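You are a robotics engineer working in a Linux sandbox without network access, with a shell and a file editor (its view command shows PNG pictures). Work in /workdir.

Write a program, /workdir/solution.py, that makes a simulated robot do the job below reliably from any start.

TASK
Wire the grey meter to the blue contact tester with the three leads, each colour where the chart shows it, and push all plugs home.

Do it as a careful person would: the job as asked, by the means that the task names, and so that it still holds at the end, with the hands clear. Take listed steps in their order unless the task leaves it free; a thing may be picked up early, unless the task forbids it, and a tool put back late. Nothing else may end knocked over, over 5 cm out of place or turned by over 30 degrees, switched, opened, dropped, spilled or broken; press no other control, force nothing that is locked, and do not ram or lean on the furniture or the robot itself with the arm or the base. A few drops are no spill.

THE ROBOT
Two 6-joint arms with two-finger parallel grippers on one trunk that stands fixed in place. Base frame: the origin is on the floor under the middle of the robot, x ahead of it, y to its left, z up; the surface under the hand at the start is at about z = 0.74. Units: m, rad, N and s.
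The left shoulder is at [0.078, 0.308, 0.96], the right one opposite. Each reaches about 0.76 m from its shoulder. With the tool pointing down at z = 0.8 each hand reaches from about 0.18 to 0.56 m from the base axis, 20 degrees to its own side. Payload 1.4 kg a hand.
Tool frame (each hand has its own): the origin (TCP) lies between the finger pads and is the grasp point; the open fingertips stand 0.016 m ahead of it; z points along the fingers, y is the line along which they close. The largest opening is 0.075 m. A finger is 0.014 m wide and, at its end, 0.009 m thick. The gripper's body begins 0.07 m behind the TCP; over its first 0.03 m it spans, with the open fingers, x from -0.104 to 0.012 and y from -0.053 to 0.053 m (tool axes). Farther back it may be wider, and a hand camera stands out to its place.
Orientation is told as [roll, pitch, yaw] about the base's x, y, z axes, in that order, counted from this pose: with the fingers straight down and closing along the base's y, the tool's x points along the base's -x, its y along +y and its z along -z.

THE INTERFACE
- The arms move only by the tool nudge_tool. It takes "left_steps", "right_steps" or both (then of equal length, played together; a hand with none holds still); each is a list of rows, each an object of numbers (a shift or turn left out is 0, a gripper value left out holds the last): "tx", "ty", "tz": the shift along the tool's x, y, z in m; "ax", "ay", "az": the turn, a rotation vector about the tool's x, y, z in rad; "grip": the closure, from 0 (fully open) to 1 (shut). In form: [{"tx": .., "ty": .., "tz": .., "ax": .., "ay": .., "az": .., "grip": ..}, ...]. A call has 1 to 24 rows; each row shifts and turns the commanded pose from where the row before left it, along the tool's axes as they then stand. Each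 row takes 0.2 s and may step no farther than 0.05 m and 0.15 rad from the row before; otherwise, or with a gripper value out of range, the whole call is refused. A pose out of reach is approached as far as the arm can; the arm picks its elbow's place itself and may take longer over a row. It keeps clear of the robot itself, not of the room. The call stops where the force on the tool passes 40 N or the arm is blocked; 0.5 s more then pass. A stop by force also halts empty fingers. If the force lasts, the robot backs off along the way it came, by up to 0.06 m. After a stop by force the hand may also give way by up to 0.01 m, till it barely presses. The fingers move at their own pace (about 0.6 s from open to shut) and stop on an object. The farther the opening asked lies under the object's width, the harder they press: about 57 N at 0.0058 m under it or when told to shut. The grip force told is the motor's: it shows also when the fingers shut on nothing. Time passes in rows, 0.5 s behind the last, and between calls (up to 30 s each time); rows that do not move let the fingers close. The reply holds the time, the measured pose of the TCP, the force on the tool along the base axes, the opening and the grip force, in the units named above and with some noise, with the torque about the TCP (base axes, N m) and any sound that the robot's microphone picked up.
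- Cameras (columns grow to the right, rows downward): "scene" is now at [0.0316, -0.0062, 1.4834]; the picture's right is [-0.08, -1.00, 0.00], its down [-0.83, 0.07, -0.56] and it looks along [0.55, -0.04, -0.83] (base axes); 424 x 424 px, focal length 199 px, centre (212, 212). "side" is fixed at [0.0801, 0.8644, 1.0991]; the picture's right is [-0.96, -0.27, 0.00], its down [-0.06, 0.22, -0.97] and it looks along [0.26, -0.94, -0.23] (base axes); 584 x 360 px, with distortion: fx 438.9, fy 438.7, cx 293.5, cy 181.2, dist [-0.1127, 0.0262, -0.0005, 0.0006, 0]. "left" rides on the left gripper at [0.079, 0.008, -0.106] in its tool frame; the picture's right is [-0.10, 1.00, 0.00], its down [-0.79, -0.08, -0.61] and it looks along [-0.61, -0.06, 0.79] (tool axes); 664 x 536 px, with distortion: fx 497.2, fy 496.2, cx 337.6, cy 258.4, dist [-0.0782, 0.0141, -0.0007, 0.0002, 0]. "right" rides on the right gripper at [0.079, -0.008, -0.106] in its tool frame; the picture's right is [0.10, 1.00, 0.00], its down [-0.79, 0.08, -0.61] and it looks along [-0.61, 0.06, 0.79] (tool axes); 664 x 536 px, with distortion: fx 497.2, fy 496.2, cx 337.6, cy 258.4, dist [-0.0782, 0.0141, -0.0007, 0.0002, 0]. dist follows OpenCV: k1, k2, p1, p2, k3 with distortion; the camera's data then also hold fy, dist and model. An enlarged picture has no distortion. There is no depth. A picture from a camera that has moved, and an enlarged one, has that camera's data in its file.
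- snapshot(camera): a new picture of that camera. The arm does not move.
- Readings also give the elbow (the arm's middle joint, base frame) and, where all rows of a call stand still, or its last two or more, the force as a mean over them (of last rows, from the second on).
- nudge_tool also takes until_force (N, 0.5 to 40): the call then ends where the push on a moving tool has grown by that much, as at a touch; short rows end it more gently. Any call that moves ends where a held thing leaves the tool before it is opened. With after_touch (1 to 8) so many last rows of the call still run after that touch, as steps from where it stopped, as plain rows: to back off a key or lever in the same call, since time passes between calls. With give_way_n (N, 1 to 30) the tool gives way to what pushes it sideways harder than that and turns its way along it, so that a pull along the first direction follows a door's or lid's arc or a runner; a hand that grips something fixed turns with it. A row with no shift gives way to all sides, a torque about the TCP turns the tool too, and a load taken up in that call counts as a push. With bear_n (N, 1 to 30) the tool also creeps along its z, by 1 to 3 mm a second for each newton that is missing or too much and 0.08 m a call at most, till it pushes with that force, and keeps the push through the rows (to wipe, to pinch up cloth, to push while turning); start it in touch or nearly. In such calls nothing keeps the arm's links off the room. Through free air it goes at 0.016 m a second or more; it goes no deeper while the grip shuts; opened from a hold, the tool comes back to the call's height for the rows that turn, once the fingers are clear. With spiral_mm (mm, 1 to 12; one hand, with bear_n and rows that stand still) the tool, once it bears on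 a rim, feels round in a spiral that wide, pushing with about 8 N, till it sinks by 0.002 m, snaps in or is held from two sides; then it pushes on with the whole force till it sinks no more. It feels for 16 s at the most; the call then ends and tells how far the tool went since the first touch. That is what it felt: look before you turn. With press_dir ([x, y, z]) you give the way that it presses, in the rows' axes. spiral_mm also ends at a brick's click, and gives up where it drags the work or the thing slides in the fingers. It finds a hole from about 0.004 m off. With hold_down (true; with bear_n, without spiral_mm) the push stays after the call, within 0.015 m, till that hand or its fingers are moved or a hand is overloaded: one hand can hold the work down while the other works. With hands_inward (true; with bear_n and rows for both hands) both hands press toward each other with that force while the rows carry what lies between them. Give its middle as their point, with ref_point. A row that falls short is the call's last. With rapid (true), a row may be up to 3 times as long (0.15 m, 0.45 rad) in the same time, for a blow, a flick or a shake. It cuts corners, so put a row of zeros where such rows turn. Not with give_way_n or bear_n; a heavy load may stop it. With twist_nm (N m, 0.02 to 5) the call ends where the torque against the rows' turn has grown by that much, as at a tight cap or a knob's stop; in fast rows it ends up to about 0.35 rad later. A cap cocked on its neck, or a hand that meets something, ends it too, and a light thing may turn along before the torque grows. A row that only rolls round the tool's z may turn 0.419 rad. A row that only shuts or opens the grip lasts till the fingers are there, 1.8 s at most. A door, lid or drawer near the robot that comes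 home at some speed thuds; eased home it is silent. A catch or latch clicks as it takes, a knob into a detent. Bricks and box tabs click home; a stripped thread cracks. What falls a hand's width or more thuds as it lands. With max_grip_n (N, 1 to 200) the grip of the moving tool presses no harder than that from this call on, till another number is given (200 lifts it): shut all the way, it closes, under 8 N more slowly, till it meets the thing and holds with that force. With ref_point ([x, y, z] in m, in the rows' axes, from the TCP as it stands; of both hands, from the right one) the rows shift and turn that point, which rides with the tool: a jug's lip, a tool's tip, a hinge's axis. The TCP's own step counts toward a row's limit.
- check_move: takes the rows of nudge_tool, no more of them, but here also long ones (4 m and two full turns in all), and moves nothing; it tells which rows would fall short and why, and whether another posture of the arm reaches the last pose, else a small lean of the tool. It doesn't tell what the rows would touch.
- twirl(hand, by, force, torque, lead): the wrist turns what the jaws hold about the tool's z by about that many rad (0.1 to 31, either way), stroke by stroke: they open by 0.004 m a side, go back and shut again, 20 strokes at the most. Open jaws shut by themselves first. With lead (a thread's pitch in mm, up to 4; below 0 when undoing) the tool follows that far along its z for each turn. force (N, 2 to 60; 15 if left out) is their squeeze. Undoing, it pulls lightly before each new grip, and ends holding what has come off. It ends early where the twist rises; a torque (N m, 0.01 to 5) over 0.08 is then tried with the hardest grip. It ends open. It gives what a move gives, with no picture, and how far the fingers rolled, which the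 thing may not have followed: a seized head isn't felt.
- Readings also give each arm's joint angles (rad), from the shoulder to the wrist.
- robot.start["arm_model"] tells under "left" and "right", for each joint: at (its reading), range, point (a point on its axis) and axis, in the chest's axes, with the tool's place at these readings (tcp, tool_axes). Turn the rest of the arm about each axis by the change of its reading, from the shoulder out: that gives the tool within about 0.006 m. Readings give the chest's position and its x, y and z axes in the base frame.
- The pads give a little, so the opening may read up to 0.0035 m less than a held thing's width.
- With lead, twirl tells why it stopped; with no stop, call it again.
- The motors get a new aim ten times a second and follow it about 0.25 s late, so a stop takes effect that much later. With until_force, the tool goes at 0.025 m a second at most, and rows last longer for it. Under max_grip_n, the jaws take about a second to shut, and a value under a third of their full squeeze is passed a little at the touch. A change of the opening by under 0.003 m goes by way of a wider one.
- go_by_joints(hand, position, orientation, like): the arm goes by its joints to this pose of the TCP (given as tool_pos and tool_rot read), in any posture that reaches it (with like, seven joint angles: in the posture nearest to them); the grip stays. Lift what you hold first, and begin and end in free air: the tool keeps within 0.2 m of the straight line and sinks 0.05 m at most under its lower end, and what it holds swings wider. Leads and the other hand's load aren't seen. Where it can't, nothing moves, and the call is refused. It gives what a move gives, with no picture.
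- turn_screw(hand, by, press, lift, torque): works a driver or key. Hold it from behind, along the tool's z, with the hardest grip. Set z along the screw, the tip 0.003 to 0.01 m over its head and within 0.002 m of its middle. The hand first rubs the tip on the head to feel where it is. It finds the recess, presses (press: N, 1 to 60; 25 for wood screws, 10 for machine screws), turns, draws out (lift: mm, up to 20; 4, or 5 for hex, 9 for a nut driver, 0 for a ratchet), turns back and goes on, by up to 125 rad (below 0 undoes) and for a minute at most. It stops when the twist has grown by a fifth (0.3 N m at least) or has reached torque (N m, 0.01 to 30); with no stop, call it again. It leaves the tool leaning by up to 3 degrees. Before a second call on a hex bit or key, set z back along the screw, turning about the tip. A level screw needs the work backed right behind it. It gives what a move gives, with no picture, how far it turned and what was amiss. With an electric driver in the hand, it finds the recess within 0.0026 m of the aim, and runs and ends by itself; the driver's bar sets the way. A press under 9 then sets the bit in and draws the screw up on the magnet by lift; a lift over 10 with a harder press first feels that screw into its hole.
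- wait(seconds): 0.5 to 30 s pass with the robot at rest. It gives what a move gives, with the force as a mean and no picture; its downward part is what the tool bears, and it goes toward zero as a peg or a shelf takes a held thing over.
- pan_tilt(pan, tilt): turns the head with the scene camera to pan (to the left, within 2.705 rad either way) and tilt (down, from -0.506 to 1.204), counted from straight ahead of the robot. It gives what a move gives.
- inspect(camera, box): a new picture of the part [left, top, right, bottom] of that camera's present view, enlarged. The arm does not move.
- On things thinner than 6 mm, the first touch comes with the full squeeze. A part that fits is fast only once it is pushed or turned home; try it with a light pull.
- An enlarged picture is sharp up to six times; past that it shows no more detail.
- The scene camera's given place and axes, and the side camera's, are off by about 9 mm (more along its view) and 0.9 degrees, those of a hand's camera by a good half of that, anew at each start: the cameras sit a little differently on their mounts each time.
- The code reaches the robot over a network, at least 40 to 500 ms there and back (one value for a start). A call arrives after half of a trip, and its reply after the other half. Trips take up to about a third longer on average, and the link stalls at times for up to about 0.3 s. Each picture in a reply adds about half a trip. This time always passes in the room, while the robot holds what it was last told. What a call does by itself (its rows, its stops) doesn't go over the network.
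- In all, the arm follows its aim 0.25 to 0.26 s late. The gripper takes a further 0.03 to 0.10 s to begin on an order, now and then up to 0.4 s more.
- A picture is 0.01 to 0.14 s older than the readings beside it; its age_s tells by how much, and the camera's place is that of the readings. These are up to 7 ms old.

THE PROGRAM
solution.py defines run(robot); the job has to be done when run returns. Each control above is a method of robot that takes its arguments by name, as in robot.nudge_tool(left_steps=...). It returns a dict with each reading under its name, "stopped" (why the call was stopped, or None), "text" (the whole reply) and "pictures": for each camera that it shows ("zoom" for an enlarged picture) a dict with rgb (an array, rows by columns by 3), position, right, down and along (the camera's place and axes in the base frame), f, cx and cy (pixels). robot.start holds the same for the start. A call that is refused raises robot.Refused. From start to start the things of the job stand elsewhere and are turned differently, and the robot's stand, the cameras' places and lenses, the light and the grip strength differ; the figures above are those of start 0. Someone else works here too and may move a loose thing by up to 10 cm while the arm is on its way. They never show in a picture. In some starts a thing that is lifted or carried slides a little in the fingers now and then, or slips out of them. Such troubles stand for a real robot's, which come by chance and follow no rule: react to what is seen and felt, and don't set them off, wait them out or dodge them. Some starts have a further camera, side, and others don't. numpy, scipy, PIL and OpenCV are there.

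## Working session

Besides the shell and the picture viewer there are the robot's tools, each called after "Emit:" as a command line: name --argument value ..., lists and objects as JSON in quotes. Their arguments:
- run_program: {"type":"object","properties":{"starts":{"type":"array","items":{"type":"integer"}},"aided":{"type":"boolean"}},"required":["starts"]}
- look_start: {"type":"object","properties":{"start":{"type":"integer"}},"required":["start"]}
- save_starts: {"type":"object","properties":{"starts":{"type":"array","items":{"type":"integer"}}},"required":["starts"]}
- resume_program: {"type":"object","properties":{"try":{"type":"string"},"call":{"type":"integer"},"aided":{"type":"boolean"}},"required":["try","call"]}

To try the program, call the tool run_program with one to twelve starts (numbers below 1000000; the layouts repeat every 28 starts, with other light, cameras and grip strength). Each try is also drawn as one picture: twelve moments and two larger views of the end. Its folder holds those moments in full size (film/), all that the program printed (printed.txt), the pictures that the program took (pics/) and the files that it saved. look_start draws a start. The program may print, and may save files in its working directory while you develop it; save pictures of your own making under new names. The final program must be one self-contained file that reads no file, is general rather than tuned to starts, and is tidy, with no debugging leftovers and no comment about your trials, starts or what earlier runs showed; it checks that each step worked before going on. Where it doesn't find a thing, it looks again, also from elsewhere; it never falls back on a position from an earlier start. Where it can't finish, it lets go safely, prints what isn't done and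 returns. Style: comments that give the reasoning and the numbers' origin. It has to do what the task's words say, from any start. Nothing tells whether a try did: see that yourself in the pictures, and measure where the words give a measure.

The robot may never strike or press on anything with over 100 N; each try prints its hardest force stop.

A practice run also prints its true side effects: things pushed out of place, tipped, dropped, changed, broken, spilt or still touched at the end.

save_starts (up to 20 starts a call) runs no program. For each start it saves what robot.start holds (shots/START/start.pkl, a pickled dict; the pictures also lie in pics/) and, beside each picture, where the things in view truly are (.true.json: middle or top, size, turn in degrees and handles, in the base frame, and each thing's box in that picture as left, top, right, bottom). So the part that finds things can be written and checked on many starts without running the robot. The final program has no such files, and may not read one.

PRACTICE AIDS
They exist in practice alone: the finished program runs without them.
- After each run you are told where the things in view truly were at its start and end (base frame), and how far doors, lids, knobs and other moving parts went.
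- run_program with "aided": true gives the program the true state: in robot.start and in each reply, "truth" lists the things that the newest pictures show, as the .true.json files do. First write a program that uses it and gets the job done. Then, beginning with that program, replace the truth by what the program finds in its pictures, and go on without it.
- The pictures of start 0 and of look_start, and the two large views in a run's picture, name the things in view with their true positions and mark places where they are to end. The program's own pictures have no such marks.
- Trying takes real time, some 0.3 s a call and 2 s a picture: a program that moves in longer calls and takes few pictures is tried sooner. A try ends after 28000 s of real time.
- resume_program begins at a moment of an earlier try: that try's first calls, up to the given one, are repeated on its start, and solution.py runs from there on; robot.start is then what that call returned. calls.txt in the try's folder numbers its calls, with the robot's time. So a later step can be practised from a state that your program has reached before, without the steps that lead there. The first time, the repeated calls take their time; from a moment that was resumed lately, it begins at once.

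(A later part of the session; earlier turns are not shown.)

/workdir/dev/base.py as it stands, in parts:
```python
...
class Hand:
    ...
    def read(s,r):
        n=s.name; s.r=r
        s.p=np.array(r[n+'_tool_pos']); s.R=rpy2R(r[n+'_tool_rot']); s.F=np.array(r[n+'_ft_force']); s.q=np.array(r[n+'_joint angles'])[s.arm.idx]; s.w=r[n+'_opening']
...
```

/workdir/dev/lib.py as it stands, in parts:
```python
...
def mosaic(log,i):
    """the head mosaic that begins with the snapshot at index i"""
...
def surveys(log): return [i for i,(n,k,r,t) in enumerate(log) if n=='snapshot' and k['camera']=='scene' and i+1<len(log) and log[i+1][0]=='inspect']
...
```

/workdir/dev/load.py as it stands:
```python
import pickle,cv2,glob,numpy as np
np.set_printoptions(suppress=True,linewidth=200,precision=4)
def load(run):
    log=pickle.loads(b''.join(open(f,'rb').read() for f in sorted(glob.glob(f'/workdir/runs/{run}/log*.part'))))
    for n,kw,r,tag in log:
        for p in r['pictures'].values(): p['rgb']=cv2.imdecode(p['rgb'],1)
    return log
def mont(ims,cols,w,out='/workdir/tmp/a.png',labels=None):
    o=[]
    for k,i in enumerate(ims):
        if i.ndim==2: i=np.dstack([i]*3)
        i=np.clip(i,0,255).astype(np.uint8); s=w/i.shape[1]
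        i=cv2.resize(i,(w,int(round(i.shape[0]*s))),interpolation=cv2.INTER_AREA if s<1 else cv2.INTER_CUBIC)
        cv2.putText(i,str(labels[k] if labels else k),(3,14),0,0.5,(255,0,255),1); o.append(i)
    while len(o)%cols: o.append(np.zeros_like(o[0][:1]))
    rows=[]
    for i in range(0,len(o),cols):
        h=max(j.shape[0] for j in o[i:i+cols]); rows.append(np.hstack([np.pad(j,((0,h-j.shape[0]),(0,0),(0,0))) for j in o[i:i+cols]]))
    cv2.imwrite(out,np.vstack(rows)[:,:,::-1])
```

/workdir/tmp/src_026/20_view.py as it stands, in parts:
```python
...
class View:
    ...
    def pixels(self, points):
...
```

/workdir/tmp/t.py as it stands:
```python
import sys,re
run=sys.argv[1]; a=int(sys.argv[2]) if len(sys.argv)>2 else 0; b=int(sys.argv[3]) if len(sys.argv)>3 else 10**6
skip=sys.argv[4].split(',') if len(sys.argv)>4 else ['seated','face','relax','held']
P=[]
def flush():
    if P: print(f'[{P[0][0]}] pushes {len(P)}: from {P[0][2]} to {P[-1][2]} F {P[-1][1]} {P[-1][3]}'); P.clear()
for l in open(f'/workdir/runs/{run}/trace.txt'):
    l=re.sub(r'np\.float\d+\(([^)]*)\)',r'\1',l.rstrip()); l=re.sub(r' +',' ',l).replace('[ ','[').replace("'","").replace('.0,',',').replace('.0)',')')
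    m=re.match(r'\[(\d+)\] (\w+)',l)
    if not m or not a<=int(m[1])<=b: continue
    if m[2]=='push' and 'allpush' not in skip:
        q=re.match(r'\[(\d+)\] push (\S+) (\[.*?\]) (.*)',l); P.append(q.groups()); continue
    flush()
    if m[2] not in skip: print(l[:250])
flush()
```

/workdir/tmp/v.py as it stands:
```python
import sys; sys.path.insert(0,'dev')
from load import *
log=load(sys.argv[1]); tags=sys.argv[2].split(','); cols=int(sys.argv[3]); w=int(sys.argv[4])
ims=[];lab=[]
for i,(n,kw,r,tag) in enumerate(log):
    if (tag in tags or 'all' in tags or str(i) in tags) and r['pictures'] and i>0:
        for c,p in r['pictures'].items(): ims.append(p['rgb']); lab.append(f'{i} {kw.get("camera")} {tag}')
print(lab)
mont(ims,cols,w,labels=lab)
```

```bash
cd /workdir; for r in 244 272 300; do echo == $r; python3 tmp/t.py 027_start$r 0 900 seated,face,relax,held,see,line,seek,anchor,mount,stays,regrip,EXC | grep -v -E "pushes|is home" | cut -c1-190; done
```

```text
== 244
[6] wall 0.24198642 -0.40
[20] loose [(black, 0.87, 484, -180, -40), (red, 0.93, 729, -236, -50), (red, 0.86, 257, -603, -60), (yellow, 0.93, 261, -450, -30), (yellow, 0.85, 560, -50, -30)]
[22] search [178.1 -470.7 746.7] [(black, 0.64, 184, -482, -50)]
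[22] JOB (black, tester, 0) right [184.5 -481.8 746.7 0. 0. -50. ] carry 8.69
[30] plan carry 8.74 -30.00 [-12.5 0. 14.6 180. -8. 180. ] slide 43.00 0.00 0.00
[43] grip 3.93 12.00 [-0.2 -1.1 4.6]
[58] loose [(black, 0.8, 468, -186, 0), (red, 0.97, 257, -598, -40), (red, 0.94, 729, -234, -40), (yellow, 0.93, 261, -450, -30), (yellow, 0.85, 560, -50, -30)]
[61] search [121.6 -469.6 746.7] [(black, 0.85, 170, -574, -50)]
[61] JOB (black, tester, 0) right [169.9 -573.8 746.7 0. 0. -50. ] plug 3.17
[66] plan plug 2.97 20.00 [-34.5 0. 10.1 180. 40. 180. ] slide 0.00 0.00 9.38
[73] grip 2.45 12.30 [0.2 3.2 5. ]
[115] loose [(black, 0.89, 441, -221, -30), (red, 0.96, 259, -600, -40), (red, 0.94, 729, -234, -40), (yellow, 0.85, 560, -50, -30), (yellow, 0.84, 261, -451, -30)]
[115] JOB (black, meter, 3) right [440.7 -220.6 746.7 0. 0. -30. ] plug 0.89
[119] plan plug 0.89 0.00 [-34.2 0. 9.6 180. 45. 180. ] slide 0.00 0.00 0.00
[133] grip 0.73 11.90 [-0.3 0.8 1.5]
[166] loose [(red, 0.96, 259, -600, -40), (red, 0.94, 729, -234, -40), (yellow, 0.91, 261, -450, -30), (yellow, 0.85, 560, -50, -30)]
[166] JOB (yellow, meter, 1) right [559.7 -49.6 746.7 0. 0. -30. ] plug 0.89
[170] plan plug 0.89 0.00 [-34.2 0. 9.6 180. 45. 180. ] slide 0.00 0.00 0.00
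[181] grip 0.64 11.70 [-2.2 -1.9 4. ]
[213] loose [(red, 0.96, 259, -600, -40), (red, 0.94, 729, -234, -40), (yellow, 0.92, 261, -450, -30)]
[213] JOB (red, meter, 0) right [729.2 -233.7 746.7 0. 0. -40. ] plug 3.35
[219] plan plug 4.13 30.00 [-34.2 0. 9.6 180. 45. 180. ] slide 0.00 0.00 0.00
[239] grip -0.06 12.20 [-3.9 0. 2.7]
[273] loose [(red, 0.9, 260, -598, -30), (yellow, 0.94, 261, -450, -30)]
[273] JOB (red, tester, 1) right [259.7 -597.6 746.7 0. 0. -30. ] drag 8.98
[288] drag 0.16 3.30 [187.8 -567.3 756.1 180. 30. 170. ] [141.9 -528.8 766.1 180. 30. 170. ] 0.95
[297] loose [(red, 0.89, 222, -550, -10), (yellow, 0.93, 261, -450, -30)]
[297] JOB (red, tester, 1) right [222.4 -549.9 746.7 0. 0. -10. ] plug 1.23
[304] plan plug 1.67 0.00 [-35.1 0. 10.4 180. 35. 180. ] slide 0.00 0.00 0.00
[314] grip 1.36 12.00 [0.5 -0.3 0.1]
[352] loose [(yellow, 0.88, 261, -450, -30)]
[352] JOB (yellow, tester, 3) right [260.7 -449.6 746.7 0. 0. -30. ] carry 15.08
[359] plan carry 13.24 40.00 [-10.2 0. 15.1 180. 30. 180. ] slide 63.00 3.00 7.77
[375] grip -0.64 11.70 [0. 0.5 0.1]
[395] loose [(yellow, 0.86, 373, -290, -10)]
[395] JOB (yellow, tester, 3) right [373.4 -289.9 746.7 0. 0. -10. ] carry 5.50
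[400] plan carry 5.50 0.00 [-18.3 0. 15. 180. 15. 180. ] slide 0.00 0.00 28.00
[419] grip 2.26 11.70 [-0.4 0.2 1. ]
[437] loose [(yellow, 0.91, 418, -259, -10)]
[437] JOB (yellow, tester, 3) right [418.4 -258.9 746.7 0. 0. -10. ] plug 2.42
[442] plan plug 2.42 0.00 [-32. 0. 10.6 180. 17. 180. ] slide 0.00 0.00 0.00
[452] grip -0.93 12.50 [-1.5 -0.4 3.1]
[505] loose []
== 272
[8] wall 0.36364847 -0.38
[26] loose [(black, 0.84, 487, -187, -40), (red, 0.96, 734, -245, -50), (red, 0.86, 255, -603, -60), (yellow, 0.96, 259, -450, -30), (yellow, 0.91, 562, -57, -30)]
[29] search [178.2 -477.5 746.7] [(black, 0.72, 185, -476, -40)]
[29] JOB (black, tester, 0) right [185.3 -475.8 746.7 0. 0. -40. ] carry 10.17
[32] PRINT Trying again: the fingers have no room at the black plug.
[41] loose [(black, 0.84, 486, -185, -40), (red, 0.96, 734, -245, -50), (red, 0.86, 255, -603, -60), (yellow, 0.96, 259, -450, -30), (yellow, 0.91, 562, -57, -30)]
[43] search [178.2 -477.5 746.7] [(black, 0.74, 182, -479, -50)]
[47] search [93.2 -505.4 746.7] []
[49] search [149.5 -562.2 746.7] []
[53] search [688.1 -310.3 746.7] []
[53] JOB (black, tester, 0) right [185.4 -343.9 746.7 0. 0. -130. ] drag 8.69
[69] drag -0.08 3.40 [270.2 -270.5 755.6 -180. -8. -140. ] [304.4 -176.5 765.6 -180. -8. -140. ] 0.09
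[82] loose [(black, 0.82, 486, -187, -90), (red, 0.96, 733, -247, -60), (red, 0.94, 249, -591, -70), (yellow, 0.96, 269, -434, -30), (yellow, 0.93, 563, -57, -30)]
[82] JOB (black, tester, 0) right [201.4 -320.9 746.7 0. 0. -130. ] drag 11.32
[99] drag 0.32 2.60 [256.4 -258.9 755.6 180. -8. -130. ] [307.1 -150.1 765.6 180. -8. -130. ] 0.33
[112] loose [(black, 0.87, 490, -182, -140), (black, 0.67, 235, -341, -80), (red, 0.96, 732, -247, -70), (red, 0.87, 241, -540, -70), (yellow, 0.93, 560, -62, -40), (yellow, 0.89, 282, -341,
[112] JOB (black, meter, 3) right [489.7 -181.8 746.7 0. 0. -140. ] carry 5.50
[117] plan carry 5.50 0.00 [-10.7 -0. 15. 180. 15. -0. ] slide 0.00 0.00 11.43
[119] STOP stopped in row 2 (right hand): the force on the tool changed by as much as was asked; the commanded pose now lies on the rows line, as far along as the tool got [-0.1 0.3 2. ]
[127] grip 7.05 12.00 [-2.8 -1.2 6.7]
[153] loose [(black, 0.82, 378, -279, -110), (black, 0.68, 243, -332, -60), (red, 0.96, 732, -247, -70), (red, 0.89, 240, -540, -70), (yellow, 0.98, 279, -338, -40), (yellow, 0.94, 560, -62,
[153] JOB (black, meter, 3) right [377.8 -279.1 746.7 0. 0. -110. ] plug 3.80
[158] plan plug 3.50 30.00 [-34.2 0. 9.6 180. 45. 180. ] slide 0.00 0.00 0.00
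[170] grip 0.30 12.00 [0.7 2.6 5.5]
[211] loose [(black, 0.73, 253, -328, -30), (red, 0.95, 732, -247, -70), (red, 0.91, 238, -539, -70), (yellow, 0.97, 278, -337, -40), (yellow, 0.94, 560, -62, -40)]
[211] JOB (black, tester, 0) right [253.3 -327.7 746.7 0. 0. -30. ] carry 5.92
[215] plan carry 6.08 0.00 [-12.5 0. 14.6 180. -8. 180. ] slide 47.00 0.00 24.00
[217] STOP stopped in row 2 (right hand): the force on the tool changed by as much as was asked; the commanded pose now lies on the rows line, as far along as the tool got [-0.5 -0.2 0.7]
[223] grip 7.13 11.90 [0.5 -0.3 4.9]
[246] loose [(black, 0.89, 396, -265, -20), (red, 0.92, 734, -247, -70), (red, 0.88, 242, -529, -80), (yellow, 0.95, 297, -349, -30), (yellow, 0.94, 559, -62, -40)]
[246] JOB (black, tester, 0) right [396.4 -265.4 746.7 0. 0. -20. ] plug 0.89
[251] plan plug 0.89 0.00 [-34.5 0. 10.1 180. 40. 180. ] slide 0.00 0.00 0.00
[259] grip 1.27 12.00 [0.1 -0.1 -0.3]
[302] loose [(red, 0.9, 735, -248, -70), (red, 0.84, 243, -527, -70), (yellow, 0.98, 290, -340, -40), (yellow, 0.94, 558, -61, -40)]
[302] JOB (yellow, meter, 1) right [557.9 -60.8 746.7 0. 0. -40. ] plug 1.27
[306] plan plug 1.57 0.00 [-34.2 0. 9.6 180. 45. 180. ] slide 0.00 0.00 0.00
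[319] grip 1.35 11.80 [1.4 2. 4. ]
[355] loose [(red, 0.91, 734, -247, -70), (red, 0.84, 243, -528, -70), (yellow, 0.99, 290, -339, -40)]
[355] JOB (yellow, tester, 3) right [289.9 -338.8 746.7 0. 0. -40. ] plug 4.57
[361] plan carry 6.89 0.00 [-26. 0. 9.3 180. 0. 180. ] slide 0.00 0.00 0.00
[370] grip 3.61 12.10 [-0.1 -0.2 2. ]
[388] loose [(red, 0.91, 734, -247, -70), (red, 0.85, 238, -532, -70), (yellow, 0.96, 261, -406, -50)]
[388] JOB (red, tester, 1) right [237.7 -532.1 746.7 0. 0. -70. ] drag 11.59
[398] STOP stopped in row 2 (right hand): the force on the tool changed by as much as was asked; the commanded pose now lies on the rows line, as far along as the tool got [-0.1 1.1 5.7]
[402] drag 5.76 3.50 [215. -472.3 754.8 -180. 0. -110. ] [235.8 -395. 764.8 -180. 0. -110. ] 5.31
[415] loose [(red, 0.94, 219, -474, -80), (red, 0.9, 735, -248, -70), (yellow, 0.93, 260, -405, -50)]
[415] JOB (red, tester, 1) right [219.3 -473.7 746.7 0. 0. -80. ] plug 5.52
[421] plan carry 9.39 -30.00 [-10.2 0. 10.6 180. 30. 180. ] slide 0.00 0.00 0.00
[430] grip 2.29 11.70 [-0.7 3. 7.6]
[450] loose [(red, 0.92, 351, -316, -40), (red, 0.91, 735, -248, -70), (yellow, 0.93, 259, -404, -50)]
[450] JOB (red, tester, 1) right [350.9 -315.8 746.7 0. 0. -40. ] plug 1.22
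[455] plan plug 1.55 0.00 [-34.5 0. 10.1 180. 40. 180. ] slide 0.00 0.00 0.00
[467] grip 1.66 12.30 [-1. -0.4 1.5]
[509] loose [(red, 0.9, 735, -248, -70), (yellow, 0.8, 261, -405, -50)]
[509] JOB (yellow, tester, 3) right [261.1 -404.6 746.7 0. 0. -50. ] carry 12.89
[518] plan carry 8.60 -30.00 [-21.8 0. 15.1 180. 30. 180. ] slide 42.00 0.00 10.44
[535] grip 3.99 12.10 [-1.8 0.9 3.3]
[546] STOP None [7.2 5.6 2.4]
[546] PRINT Trying again: the right arm was stopped (out of reach).
[551] STOP None [7.8 7.6 3.9]
[551] PRINT Laying the plug down did not work: the right arm was stopped (out of reach).
[553] OFF [3.4 -25.1 5. 8.6 -0.9 -2.9] [-0.5 -1.1 0.4]
[574] loose [(red, 0.89, 735, -247, -70), (yellow, 0.97, 268, -404, -40)]
[574] JOB (red, meter, 0) right [734.7 -247.1 746.7 0. 0. -70. ] drag 9.70
[588] drag 2.62 3.30 [635.9 -114.2 755.1 -180. 45. -170. ] [517.7 -135. 765.1 -180. 45. -170. ] 0.50
[600] loose [(red, 0.93, 673, -207, -40), (yellow, 0.98, 268, -403, -40)]
[600] JOB (yellow, tester, 3) right [267.9 -402.8 746.7 0. 0. -40. ] plug 5.48
[606] plan carry 12.13 -40.00 [-24.8 0. 9.6 180. 45. 180. ] slide 0.00 0.00 0.00
[615] grip 1.53 11.70 [-0.1 -0.1 2.6]
[634] loose [(red, 0.96, 671, -208, -50), (yellow, 0.97, 368, -311, -20)]
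[634] JOB (yellow, tester, 3) right [368.4 -311.4 746.7 0. 0. -20. ] plug 2.93
[639] plan plug 2.41 0.00 [-32. 0. 10.6 180. 17. 180. ] slide 0.00 0.00 0.00
[646] grip 2.08 12.60 [-0.8 -0.4 3.3]
[743] covered 0.45
[745] PRINT Trying again: another lead lies between the fingers with the yellow plug.
[746] OFF [-21. 3.3 3.3 1. 0. 2.3] [0.8 0.8 1.7]
[754] loose [(red, 0.95, 671, -208, -50)]
[754] JOB (yellow, tester, 3) right [271.5 -514.5 787. 0. 0. -49.9] push 2.41
[780] loose [(red, 0.95, 671, -208, -50)]
[780] JOB (red, meter, 0) right [671.1 -207.6 746.7 0. 0. -50. ] plug 2.09
[785] plan plug 2.94 20.00 [-34.2 0. 9.6 180. 45. 180. ] slide 0.00 0.00 0.00
[799] grip 0.26 11.80 [-2.2 -1.4 4. ]
[839] loose []
== 300
[6] wall 0.31138942 -0.38
[20] loose [(black, 0.84, 480, -189, -50), (red, 0.94, 726, -243, -50), (red, 0.89, 262, -596, -50), (yellow, 0.95, 263, -449, -30), (yellow, 0.88, 561, -59, -30)]
[22] search [177.7 -474.2 746.7] [(black, 0.8, 183, -478, -50)]
[22] JOB (black, tester, 0) right [183. -478.3 746.7 0. 0. -50. ] carry 8.72
[31] PRINT Trying again: the hands camera does not show the black plug.
[36] loose [(black, 0.86, 480, -189, -50), (red, 0.94, 726, -243, -50), (red, 0.89, 262, -596, -50), (yellow, 0.95, 263, -450, -30), (yellow, 0.88, 562, -60, -30)]
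[38] search [178.5 -417.6 746.7] [(black, 0.8, 190, -470, -40)]
[38] JOB (black, tester, 0) right [189.6 -469.9 746.7 0. 0. -40. ] carry 13.14
[45] PRINT Trying again: the hands camera does not show the black plug.
[50] loose [(black, 0.85, 482, -190, -50), (red, 0.94, 726, -243, -50), (red, 0.89, 262, -596, -50), (yellow, 0.95, 263, -450, -30), (yellow, 0.88, 562, -60, -30)]
[52] search [178.5 -417.6 746.7] [(black, 0.81, 190, -470, -40)]
[52] JOB (black, tester, 0) right [189.6 -469.9 746.7 0. 0. -40. ] carry 16.14
[59] PRINT Trying again: the hands camera does not show the black plug.
[64] loose [(black, 0.87, 480, -189, -50), (red, 0.95, 726, -243, -50), (red, 0.89, 262, -596, -50), (yellow, 0.95, 263, -449, -30), (yellow, 0.89, 562, -60, -30)]
[66] search [178.5 -417.6 746.7] [(black, 0.79, 191, -470, -40)]
[70] search [92.5 -501.3 746.7] [(red, 0.51, 217, -556, 120)]
[72] search [148.3 -558.6 746.7] []
[75] search [345.1 -646.1 746.7] []
[79] search [689. -311.2 746.7] []
[79] JOB (black, tester, 0) right [193.6 -321.3 746.7 0. 0. -150. ] drag 8.42
[95] drag -2.11 3.50 [273. -273.4 755.6 -180. -8. -140. ] [300.4 -198.2 765.6 -180. -8. -140. ] 0.02
[104] loose [(black, 0.82, 486, -188, -80), (red, 0.97, 259, -597, -60), (red, 0.94, 726, -243, -50), (yellow, 0.94, 266, -448, -30), (yellow, 0.89, 562, -60, -30)]
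[104] JOB (black, tester, 0) right [185.8 -355.3 746.7 0. 0. -130. ] drag 8.62
[129] drag -1.71 2.40 [256.8 -267.8 755.6 -180. -8. -120. ] [378.1 -197.8 765.6 -180. -8. -120. ] 0.02
[138] loose [(black, 0.91, 502, -175, -140), (black, 0.68, 280, -370, -80), (red, 0.98, 256, -596, -70), (red, 0.95, 725, -244, -60), (yellow, 0.93, 557, -64, -40), (yellow, 0.91, 345, -373,
[138] JOB (black, tester, 0) right [279.7 -370.1 746.7 0. 0. -80. ] plug 4.14
[143] plan plug 5.27 0.00 [-33. 0. 9.6 180. 45. 180. ] slide 34.00 0.00 20.45
[153] grip 3.90 11.80 [0.4 0.1 2.9]
[156] covered 0.41
[156] PRINT Trying again: another lead lies between the fingers with the black plug.
[172] loose [(black, 0.9, 508, -178, -130), (black, 0.78, 285, -367, 110), (black, 0.74, 303, -406, -60), (red, 0.95, 724, -243, -60), (red, 0.94, 256, -598, -70), (yellow, 0.92, 557, -63, -
[172] JOB (black, tester, 0) right [303.4 -406.4 746.7 0. 0. -60. ] plug 3.63
[178] plan plug 2.92 0.00 [-34.5 0. 10.1 180. 40. 180. ] slide 21.00 0.00 16.05
[182] grip 3.47 11.80 [-0.5 0.7 0.3]
[215] loose [(black, 0.87, 516, -182, -110), (red, 0.95, 724, -244, -60), (red, 0.94, 256, -596, -70), (yellow, 0.95, 560, -62, -40), (yellow, 0.78, 355, -417, -30), (yellow, 0.68, 321, -394
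[215] JOB (black, meter, 3) right [516.2 -182.5 746.7 0. 0. -110. ] plug 4.56
[220] plan plug 4.82 40.00 [-34.2 0. 9.6 180. 45. 180. ] slide 0.00 0.00 8.45
[231] grip 0.53 12.10 [-1. 0.8 4.1]
[268] loose [(red, 0.96, 725, -244, -60), (red, 0.94, 256, -596, -70), (yellow, 0.95, 560, -62, -40), (yellow, 0.77, 355, -417, -30), (yellow, 0.68, 323, -394, 140)]
[268] JOB (yellow, meter, 1) right [560.3 -62.2 746.7 0. 0. -40. ] plug 1.20
[272] plan plug 1.54 0.00 [-34.2 0. 9.6 180. 45. 180. ] slide 0.00 0.00 0.00
[290] grip 0.48 12.70 [-0.1 0.3 5.5]
[332] loose [(red, 0.95, 724, -244, -60), (red, 0.94, 256, -596, -70), (yellow, 0.76, 355, -417, -30)]
[332] JOB (red, meter, 0) right [724.4 -244.4 746.7 0. 0. -60. ] plug 5.01
[335] PRINT Trying again: the fingers have no room at the red plug.
[339] loose [(red, 0.96, 724, -243, -60), (red, 0.94, 256, -596, -70), (yellow, 0.76, 355, -417, -30)]
[339] JOB (red, tester, 1) right [256.1 -596.5 746.7 0. 0. -70. ] carry 10.33
[345] plan carry 11.16 -50.00 [-1. 0. 10.1 180. -8. 180. ] slide 0.00 0.00 0.00
[354] grip 0.14 12.10 [-3.5 1. 3.6]
[371] loose [(red, 0.94, 726, -242, -40), (yellow, 0.75, 355, -417, -30)]
[373] search [519.3 -309. 746.7] []
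[373] JOB (red, tester, 1) right [171.6 -368.3 746.7 0. 0. -150. ] drag 11.72
[393] drag -2.60 3.40 [282.1 -314.9 755.6 180. -8. -150. ] [367. -230. 765.6 180. -8. -150. ] 0.02
[401] loose [(red, 0.93, 724, -246, -80), (yellow, 0.76, 355, -417, -30), (yellow, 0.65, 321, -394, 140)]
[401] JOB (red, tester, 1) right [185.7 -404.4 746.7 0. 0. -120. ] drag 8.92
[418] STOP stopped in row 1 (right hand): the held thing left the tool; the commanded pose is now the measured one [-1.7 0.4 1.2]
[418] drag -2.40 3.40 [281.6 -300.9 755.6 -180. -8. -140. ] [336.3 -150.5 765.6 -180. -8. -140. ] 0.02
[427] loose [(red, 0.98, 227, -388, -110), (red, 0.92, 717, -246, -110), (yellow, 0.76, 355, -417, -30), (yellow, 0.65, 321, -394, 140)]
[427] JOB (red, tester, 1) right [227.2 -387.5 746.7 0. 0. -110. ] plug 2.57
[431] plan plug 2.38 10.00 [-35.1 0. 10.4 180. 35. 180. ] slide 26.00 0.00 8.29
[438] grip 3.11 11.70 [0.6 1.6 6.8]
[497] loose [(red, 0.91, 717, -246, -110), (yellow, 0.66, 358, -410, -10), (yellow, 0.63, 318, -400, 160)]
[499] search [319.5 -447.8 746.7] []
[499] JOB (yellow, tester, 3) right [358.4 -410.4 746.7 0. 0. -10. ] drag 9.61
[514] drag -3.51 3.60 [232.4 -326.5 754.8 -180. 0. 90. ] [232.4 -226.5 764.8 -180. 0. 90. ] 0.77
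[522] loose [(red, 0.91, 717, -246, -110), (yellow, 0.88, 320, -366, -30)]
[522] JOB (yellow, tester, 3) right [319.7 -366.1 746.7 0. 0. -30. ] plug 4.04
[527] plan plug 4.58 -20.00 [-32. 0. 10.6 180. 17. 180. ] slide 0.00 0.00 0.00
[537] grip 0.05 12.00 [1.2 0.6 0.3]
[574] loose [(red, 0.93, 721, -248, -100)]
[574] JOB (red, meter, 0) right [720.6 -248.1 746.7 0. 0. -100. ] drag 9.71
[587] drag 1.37 3.50 [661.8 -109. 755.1 -180. 45. -160. ] [530.2 -156.9 765.1 -180. 45. -160. ] 0.61
[595] loose [(red, 0.94, 689, -214, -30)]
[595] JOB (red, meter, 0) right [688.7 -214.1 746.7 0. 0. -30. ] plug 1.14
[600] plan plug 1.55 0.00 [-34.2 0. 9.6 180. 45. 180. ] slide 0.00 0.00 0.00
[616] grip -0.16 12.10 [0.8 1.2 5.3]
[653] loose []
```

View /workdir/runs/027_start272/film.png

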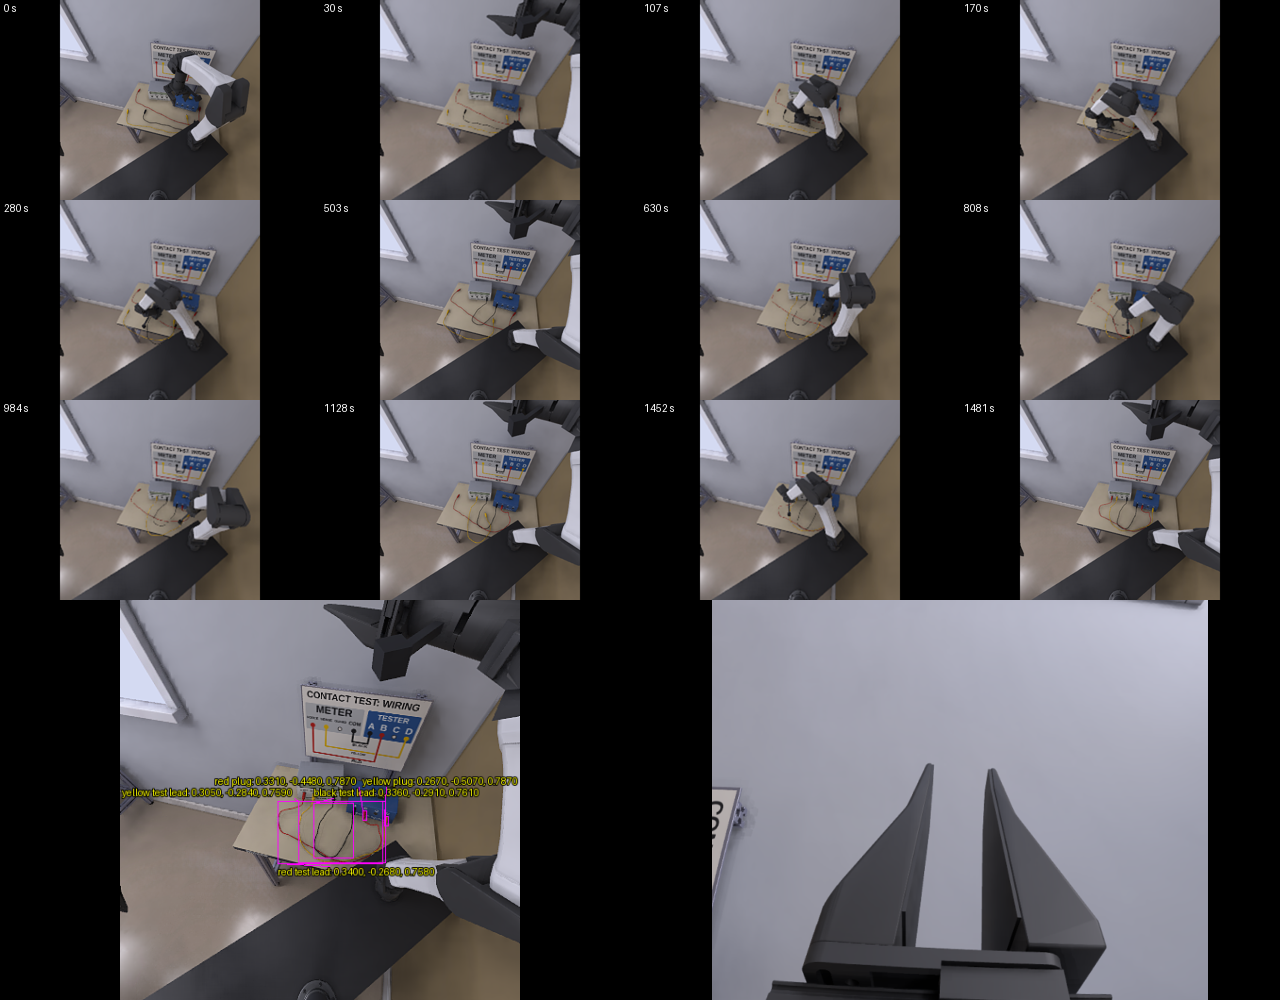

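```bash
cd /workdir && cat tmp/last.py; python3 - <<'E'
exec(open('/workdir/dev/lib.py').read())
ims=[]
for run,calls in (('027_start272',[450,509,574,634,754,839]),('027_start244',[505]),('027_start300',[339,371,653])):
    log=load(run)
    for c in calls:
        i=max(s for s in surveys(log) if s<=c); v=mosaic(log,i)
        p=v.pixels(np.array([0.33,-0.36,0.76])).astype(int)
        ims.append(v.rgb[p[1]-190:p[1]+170,p[0]-260:p[0]+220].astype(np.uint8))
mont(ims,4,450)
E
```

```text
exec(open('/workdir/dev/lib.py').read())
run=sys.argv[1]; log=load(run); S=surveys(log); print(S)
ims=[]
for k in map(int,sys.argv[2].split(',')):
    v=mosaic(log,S[k]); room,hands,head=room_of(run,log)
    px=v.pixels(apply(room.middle,cuboid((-0.35,0.14),(-0.5,0.5),(0,0.1))))
    x0,y0=np.maximum(px.min(0),0).astype(int); x1,y1=px.max(0).astype(int)
    ims.append(np.ascontiguousarray(v.rgb[y0:y1,x0:x1]))
from PIL import Image
Image.fromarray(np.vstack(ims).astype(np.uint8)).save('/workdir/tmp/a.png'); print(ims[0].shape)
```

View /workdir/tmp/a.png

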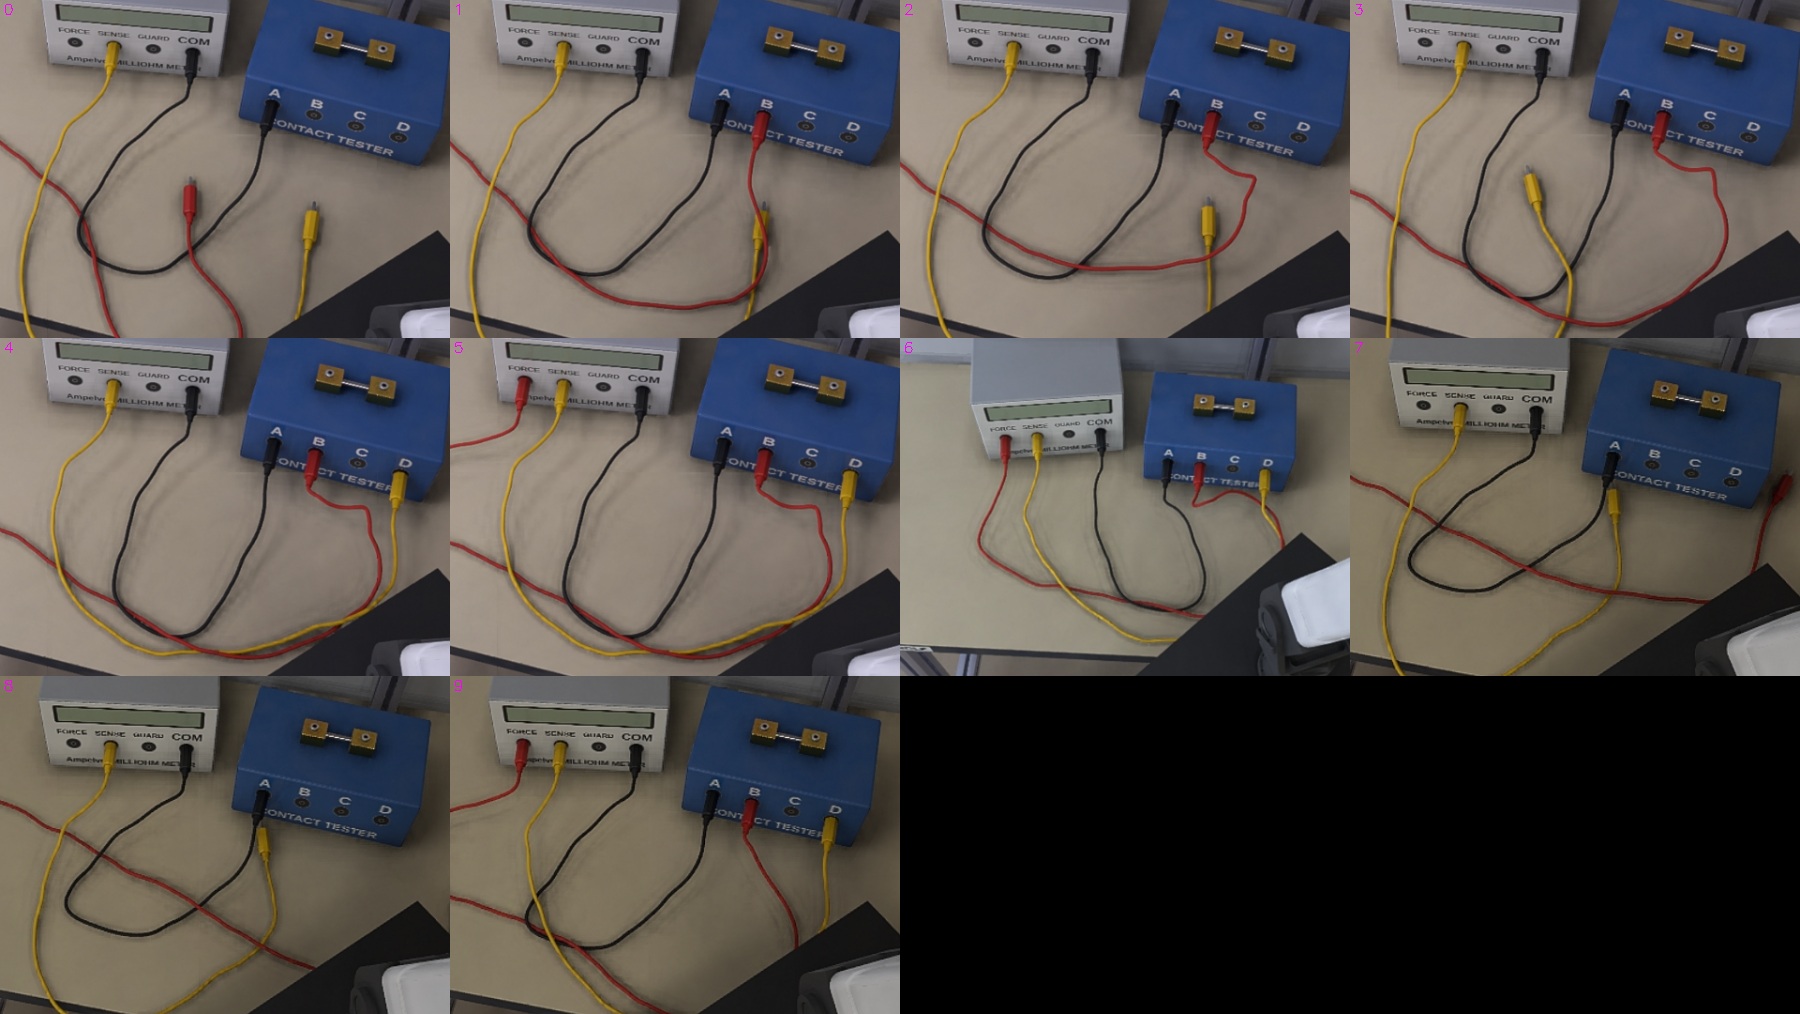

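```bash
cd /workdir && python3 tmp/t.py 027_start300 20 32 seated | cut -c1-150 | awk 'NR<14'; python3 tmp/t.py 027_start272 640 780 seated,relax,see | cut -c1-170; python3 tmp/v.py 027_start300 24,25,26,27,28,29,30,31,40,41,42,43,44,45 4 450
```

```text
[20] loose [(black, 0.84, 480, -189, -50), (red, 0.94, 726, -243, -50), (red, 0.89, 262, -596, -50), (yellow, 0.95, 263, -449, -30), (yellow, 0.88, 56
[22] search [177.7 -474.2 746.7] [(black, 0.8, 183, -478, -50)]
[22] JOB (black, tester, 0) right [183. -478.3 746.7 0. 0. -50. ] carry 8.72
[27] see black [190.3 -468.6 743.6 2.3 4.6 -45.5] 0.66
[27] see black [198.7 -456.9 758.7 1.1 -0. -41.4] 0.47
[27] see black [189.8 -469.2 742.8 3.9 5.1 -45.9] 0.72
[27] see black [190.1 -468.7 743.4 2.5 4.8 -45.7] 0.67
[27] see black [190.4 -468.3 743.8 1.1 5. -45.9] 0.63
[27] see black [189.1 -469.9 741.6 3.9 7. -47.5] 0.69
[27] see black [189.9 -469. 743.2 -1.1 4.6 -45.9] 0.62
[27] see black [190.4 -468.3 743.8 1. 5. -46. ] 0.62
[27] anchor [6.1 8.4 -3.9]
[31] see black [178.3 -482.2 743.7 -0. 0.9 -42.9] 0.28
[646] grip 2.08 12.60 [-0.8 -0.4 3.3]
[648] held [-30.2 0.4 11.4 16.7] slide -1.50 2.71 0.05
[652] face [-4.2 -1.6 -5.1 -0.2 1.4 2.4]
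[653] held [-30.3 0.3 11.3 18.5] slide -1.00 3.28 0.05
[653] line 2.00 1.00
[655] face [0.5 -0.3 -0.3 0.2 -0.2 0.4]
[655] line 2.00 1.00
[658] held [-30.1 0.3 11.2 18.8] slide -0.75 1.50 0.05
[659] face [-0. 0.5 0.3 -0.1 0. -0. ]
[659] line 2.00 1.00
[661] pushes 5: from [-14.3 0.1 0.7] to [-10.2 0.1 0.7] F 3.50 [-3.5 -1.2 -1.9]
[666] face [1.6 -0.7 0.8 -0.1 -0.2 -0.2]
[666] seek [-11.5 0.8 -0.2] [0, 0, 0, -2, 0, 2, 0]
[667] pushes 2: from [-10.1 0.5 -0.3] to [-9.5 0.4 -0. ] F 3.50 [-3.5 0.2 -4.1]
[669] face [0.3 -0.4 0.1 0. -0.1 0. ]
[669] seek [-9.8 0.8 -0.2] [0, 0, -2, 0, 2, 0]
[670] pushes 10: from [-8.6 1.1 -0. ] to [-0.5 -0.5 2.5] F 12.50 [-9.6 0. -0.5]
[681] held [-30. 0.6 10.6 19.4] slide 1.00 4.08 0.06
[682] face [-0.1 -0.4 -0.8 0.1 0.3 0.9]
[682] stays [-5.7 0. 1.5 -0.7 3.4 -1. ]
[684] face [-0.4 1.3 0.1 0.2 0.1 0.2]
[687] regrip 12.30 [-40.9 0. 10.5 180. 16. 180. ] -5.70 2.91
[688] pushes 6: from [-4.8 0.2 0.8] to [-2.6 -0.1 1.2] F 8.00 [-12. -4.4 11.3]
[695] held [-30.2 0.8 10.7 18.1] slide 3.75 1.50 0.08
[696] face [-0.2 -0.2 -0.7 -0.1 0.2 -0.2]
[696] stays [-5.5 0.2 1.5 -0.9 -0.5 0.3]
[698] face [-0.3 0.7 0.2 0.1 0.1 0.2]
[700] regrip 12.20 [-40.4 0. 10.6 180. 17. 180. ] -5.47 2.43
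[701] pushes 9: from [-4.5 0.3 1.3] to [-0.5 0.4 2.7] F 12.50 [-14.6 -3.2 3.2]
[711] held [-33. 0.8 10.3 20.9] slide 2.75 1.74 0.06
[712] face [0.3 -0.9 0.5 -0. -0.2 -0.3]
[712] stays [-4.5 0.1 -0. -1.6 -0.1 -1.6]
[714] face [-0.2 1. -0. 0.1 0.1 0.2]
[716] regrip 11.80 [-40.4 0. 10.6 180. 17. 180. ] -4.50 2.42
[717] pushes 10: from [-4. -0.1 1.4] to [0.4 -0.1 3.1] F 14.00 [-14.3 -2.1 7.9]
[728] held [-34.3 0.9 9.1 21.9] slide 2.50 5.96 0.06
[729] face [-0.6 -0.1 0.4 -0. 0.1 -0.1]
[729] stays [-4.6 0.2 0.3 -1.8 1. -1.9]
[731] face [-0.3 0.4 -0.4 0.1 0.1 0.1]
[733] regrip 11.70 [-40.4 0. 10.6 180. 17. 180. ] -4.50 2.41
[734] pushes 8: from [-3.4 -0. 0.6] to [-0.4 -0.3 2. ] F 11.00 [-12.4 -3.1 17.1]
[743] covered 0.45
[745] PRINT Trying again: another lead lies between the fingers with the yellow plug.
[745] EXC
[746] OFF [-21. 3.3 3.3 1. 0. 2.3] [0.8 0.8 1.7]
[754] loose [(red, 0.95, 671, -208, -50)]
[754] JOB (yellow, tester, 3) right [271.5 -514.5 787. 0. 0. -49.9] push 2.41
[756] face [1.7 -4.4 0.3 -0.4 -0.6 -0.6]
[758] face [0.2 0.3 0.2 0. 0.2 0.1]
[760] face [-0.1 0.4 -0.2 0. -0.1 0.2]
[761] face [-0.1 -0. 0.6 0. -0. 0. ]
[763] regrip 11.60 [-40.9 0. 10.5 180. 16. 180. ] -6.00 2.91
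[764] pushes 6: from [-5.1 -0.3 -0. ] to [-1.5 0.3 0.2] F 8.00 [-9.9 0.4 -0.7] snap
[770] PRINT The yellow plug is home in the testers socket 4.
[780] loose [(red, 0.95, 671, -208, -50)]
[780] JOB (red, meter, 0) right [671.1 -207.6 746.7 0. 0. -50. ] plug 2.09
['27 right see_plug', '31 right see_plug', '41 right see_plug', '45 right see_plug']
```

View /workdir/tmp/a.png

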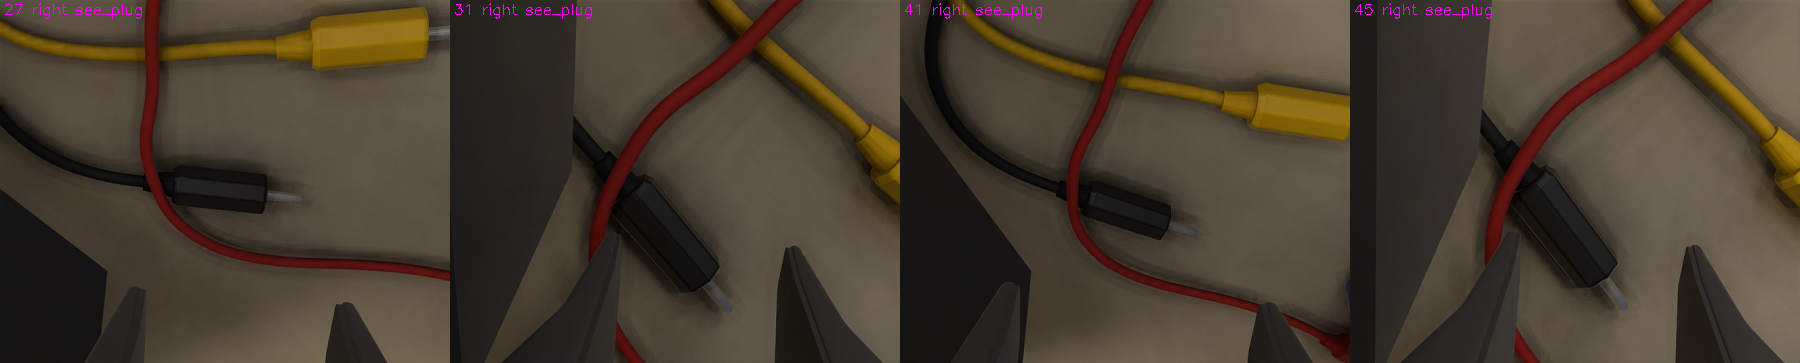

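```bash
cd /workdir && grep -E "^\[(31|45)\] see" runs/027_start300/trace.txt | cut -c1-100 | sed -E 's/ +/ /g' | awk '{print}' | sort -k1,1 -k10,10nr | uniq | head -50; ls tmp/*.py; cat dev/logger.py | head -60
```

```text
[31] see black [ 194. -469.1 744.1 0.5 -5.5 -35.8] 0.08
[31] see black [ 179.6 -488.4 733.3 22.7 -0.5 -37.7] 0.20
[31] see black [ 178.6 -481.6 746.2 15.6 -3.2 -41.6] 0.40
[31] see black [ 191. -472.3 749.5 1.8 -1.9 -42.1] 0.08
[31] see black [ 178.3 -479.8 749.7 -1.8 0.4 -42.6] 0.30
[31] see black [ 178.2 -480.3 748.1 1.8 0.7 -42.7] 0.30
[31] see black [ 178.3 -482.2 743.7 -0. 0.9 -42.9] 0.28
[31] see black [ 184.5 -472.7 750.8 -13.9 -0.2 -42.9] 0.09
[31] see black [ 187.3 -479.4 749.3 -1.7 -3. -43.4] 0.14
[31] see black [ 183.2 -478.3 747.2 -17.7 -5. -44.7] 0.20
[31] see black [ 190.5 -469.3 759. 1. 0.9 -45. ] 0.04
[31] see black [ 178.2 -479.1 747.6 -4.2 -2.1 -46.2] 0.20
[31] see black [ 187.4 -482.5 748.4 9.1 -0. -46.2] 0.11
[31] see black [ 182.7 -478. 746.3 -1.2 -2.4 -47.5] 0.18
[31] see black [ 184.9 -483.1 745. -1.9 -2.1 -47.9] 0.10
[31] see black [ 177.8 -478.5 749. -1.3 -0.8 -48.9] 0.16
[31] see black [ 177.5 -478.6 749.9 1.9 -0.7 -49.8] 0.17
[31] see black [ 176.1 -482.9 748.1 -3.7 0.1 -50.5] 0.32
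[31] see black [ 175.9 -482.4 749.4 -0.9 -0. -51.5] 0.28
[31] see black [ 175.1 -481.2 749.8 15.4 0.6 -56.2] 0.23
[31] see black [ 175.2 -481.8 748.8 -16.7 -2.5 -60.4] 0.17
[45] see black [ 196. -476.8 743.3 -0.7 -5.4 -37.1] 0.14
[45] see black [ 196. -476.9 743.1 -0.7 -5.3 -37.1] 0.14
[45] see black [ 196. -476.9 743.2 -3.5 -5.3 -37.4] 0.15
[45] see black [ 192. -475.1 738.2 -1.9 -3.7 -39.4] 0.14
[45] see black [ 191.9 -475.1 740.3 -14.9 -1.4 -39.5] 0.14
[45] see black [ 187.6 -465.7 749.2 15.4 -2.6 -40.3] 0.10
[45] see black [ 183.4 -472.4 749.4 4.1 -3.9 -41.5] 0.36
[45] see black [ 192.2 -470.9 749.3 -4. -2.9 -42.1] 0.13
[45] see black [ 194.2 -466.9 748.2 3.2 -2.3 -42.2] 0.19
[45] see black [ 194.1 -466.7 748.5 3.9 -1. -42.5] 0.18
[45] see black [ 188.8 -474.5 748. -15.9 -4.9 -42.6] 0.12
[45] see black [ 193.7 -466.8 752. -4.5 -0.8 -42.6] 0.17
[45] see black [ 182.7 -472.1 748.6 4.3 0.5 -42.7] 0.33
[45] see black [ 182.7 -472.1 748.7 4.3 0.4 -42.7] 0.33
[45] see black [ 182.6 -472.4 748. 17.5 0.8 -42.9] 0.44
[45] see black [ 188.5 -473.9 749.1 -15.4 -0.9 -43.6] 0.12
[45] see black [ 182.6 -473.9 744.4 -2. 1.7 -44.7] 0.26
[45] see black [ 182.3 -471.7 749.5 -0.8 -4.5 -45.6] 0.22
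[45] see black [ 182. -472.4 747.5 17.9 1.6 -46.8] 0.29
[45] see black [ 181. -471.8 750.3 3.9 -2.4 -52.1] 0.19
[45] see black [ 180.5 -474.9 746.5 -4. 2.7 -58.6] 0.23
tmp/ba.py
tmp/bk0.py
tmp/bk1.py
tmp/bk2.py
tmp/c.py
tmp/c1.py
tmp/c2.py
tmp/c3.py
tmp/c4.py
tmp/c5.py
tmp/cl0.py
tmp/cl1.py
tmp/cv0.py
tmp/cv1.py
tmp/d1.py
tmp/d2.py
tmp/d3.py
tmp/d4.py
tmp/e.py
tmp/e17.py
tmp/e18.py
tmp/e19.py
tmp/e20.py
tmp/e21.py
tmp/e22.py
tmp/f1.py
tmp/fp.py
tmp/fp2.py
tmp/fp3.py
tmp/g.py
tmp/g2.py
tmp/g3.py
tmp/h1.py
tmp/h2.py
tmp/h3.py
tmp/h4.py
tmp/h5.py
tmp/hcache.py
tmp/hfit.py
tmp/k.py
tmp/k1.py
tmp/k2.py
tmp/k3.py
tmp/k4.py
tmp/k5.py
tmp/k6.py
tmp/k7.py
tmp/k8.py
tmp/k9.py
tmp/last.py
tmp/m.py
tmp/m1.py
tmp/m2.py
tmp/m3.py
tmp/m4.py
tmp/m5.py
tmp/mont.py
tmp/p1.py
tmp/p20.py
tmp/p21.py
tmp/p22.py
tmp/p23.py
tmp/picks.py
tmp/pk.py
tmp/pk2.py
tmp/pl.py
tmp/pl2.py
tmp/plan1.py
tmp/plan2.py
tmp/pushes.py
tmp/r1.py
tmp/r2.py
tmp/r3.py
tmp/reach.py
tmp/reach2.py
tmp/s1.py
tmp/s2.py
tmp/s3.py
tmp/s4.py
tmp/s5.py
tmp/sp.py
tmp/sp2.py
tmp/t.py
tmp/t1.py
tmp/t2.py
tmp/t3.py
tmp/t4.py
tmp/tips.py
tmp/tips2.py
tmp/v.py
tmp/w.py
tmp/w1.py
tmp/w2.py
tmp/w3.py
class Logged:
    """development only: keeps every reply"""
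    def __init__(s,robot):
        s._r=robot; s.start=robot.start; s.Refused=robot.Refused; s.log=[]; s.tag=''; s._keep('start',{},robot.start)
    def _keep(s,name,kw,r):
        import cv2
        q={k:v for k,v in r.items() if k!='pictures'}
        q['pictures']={c:{**p,'rgb':cv2.imencode('.png',p['rgb'])[1]} for c,p in r.get('pictures',{}).items()}
        s.log.append((name,kw,q,s.tag))
    def __getattr__(s,name):
        def f(**kw):
            r=getattr(s._r,name)(**kw); s._keep(name,kw,r); return r
        return f
    def dump(s):
        import pickle
        b=pickle.dumps(s.log); n=25*10**6
        for i in range(0,len(b),n): open('log%02d.part'%(i//n),'wb').write(b[i:i+n])
```

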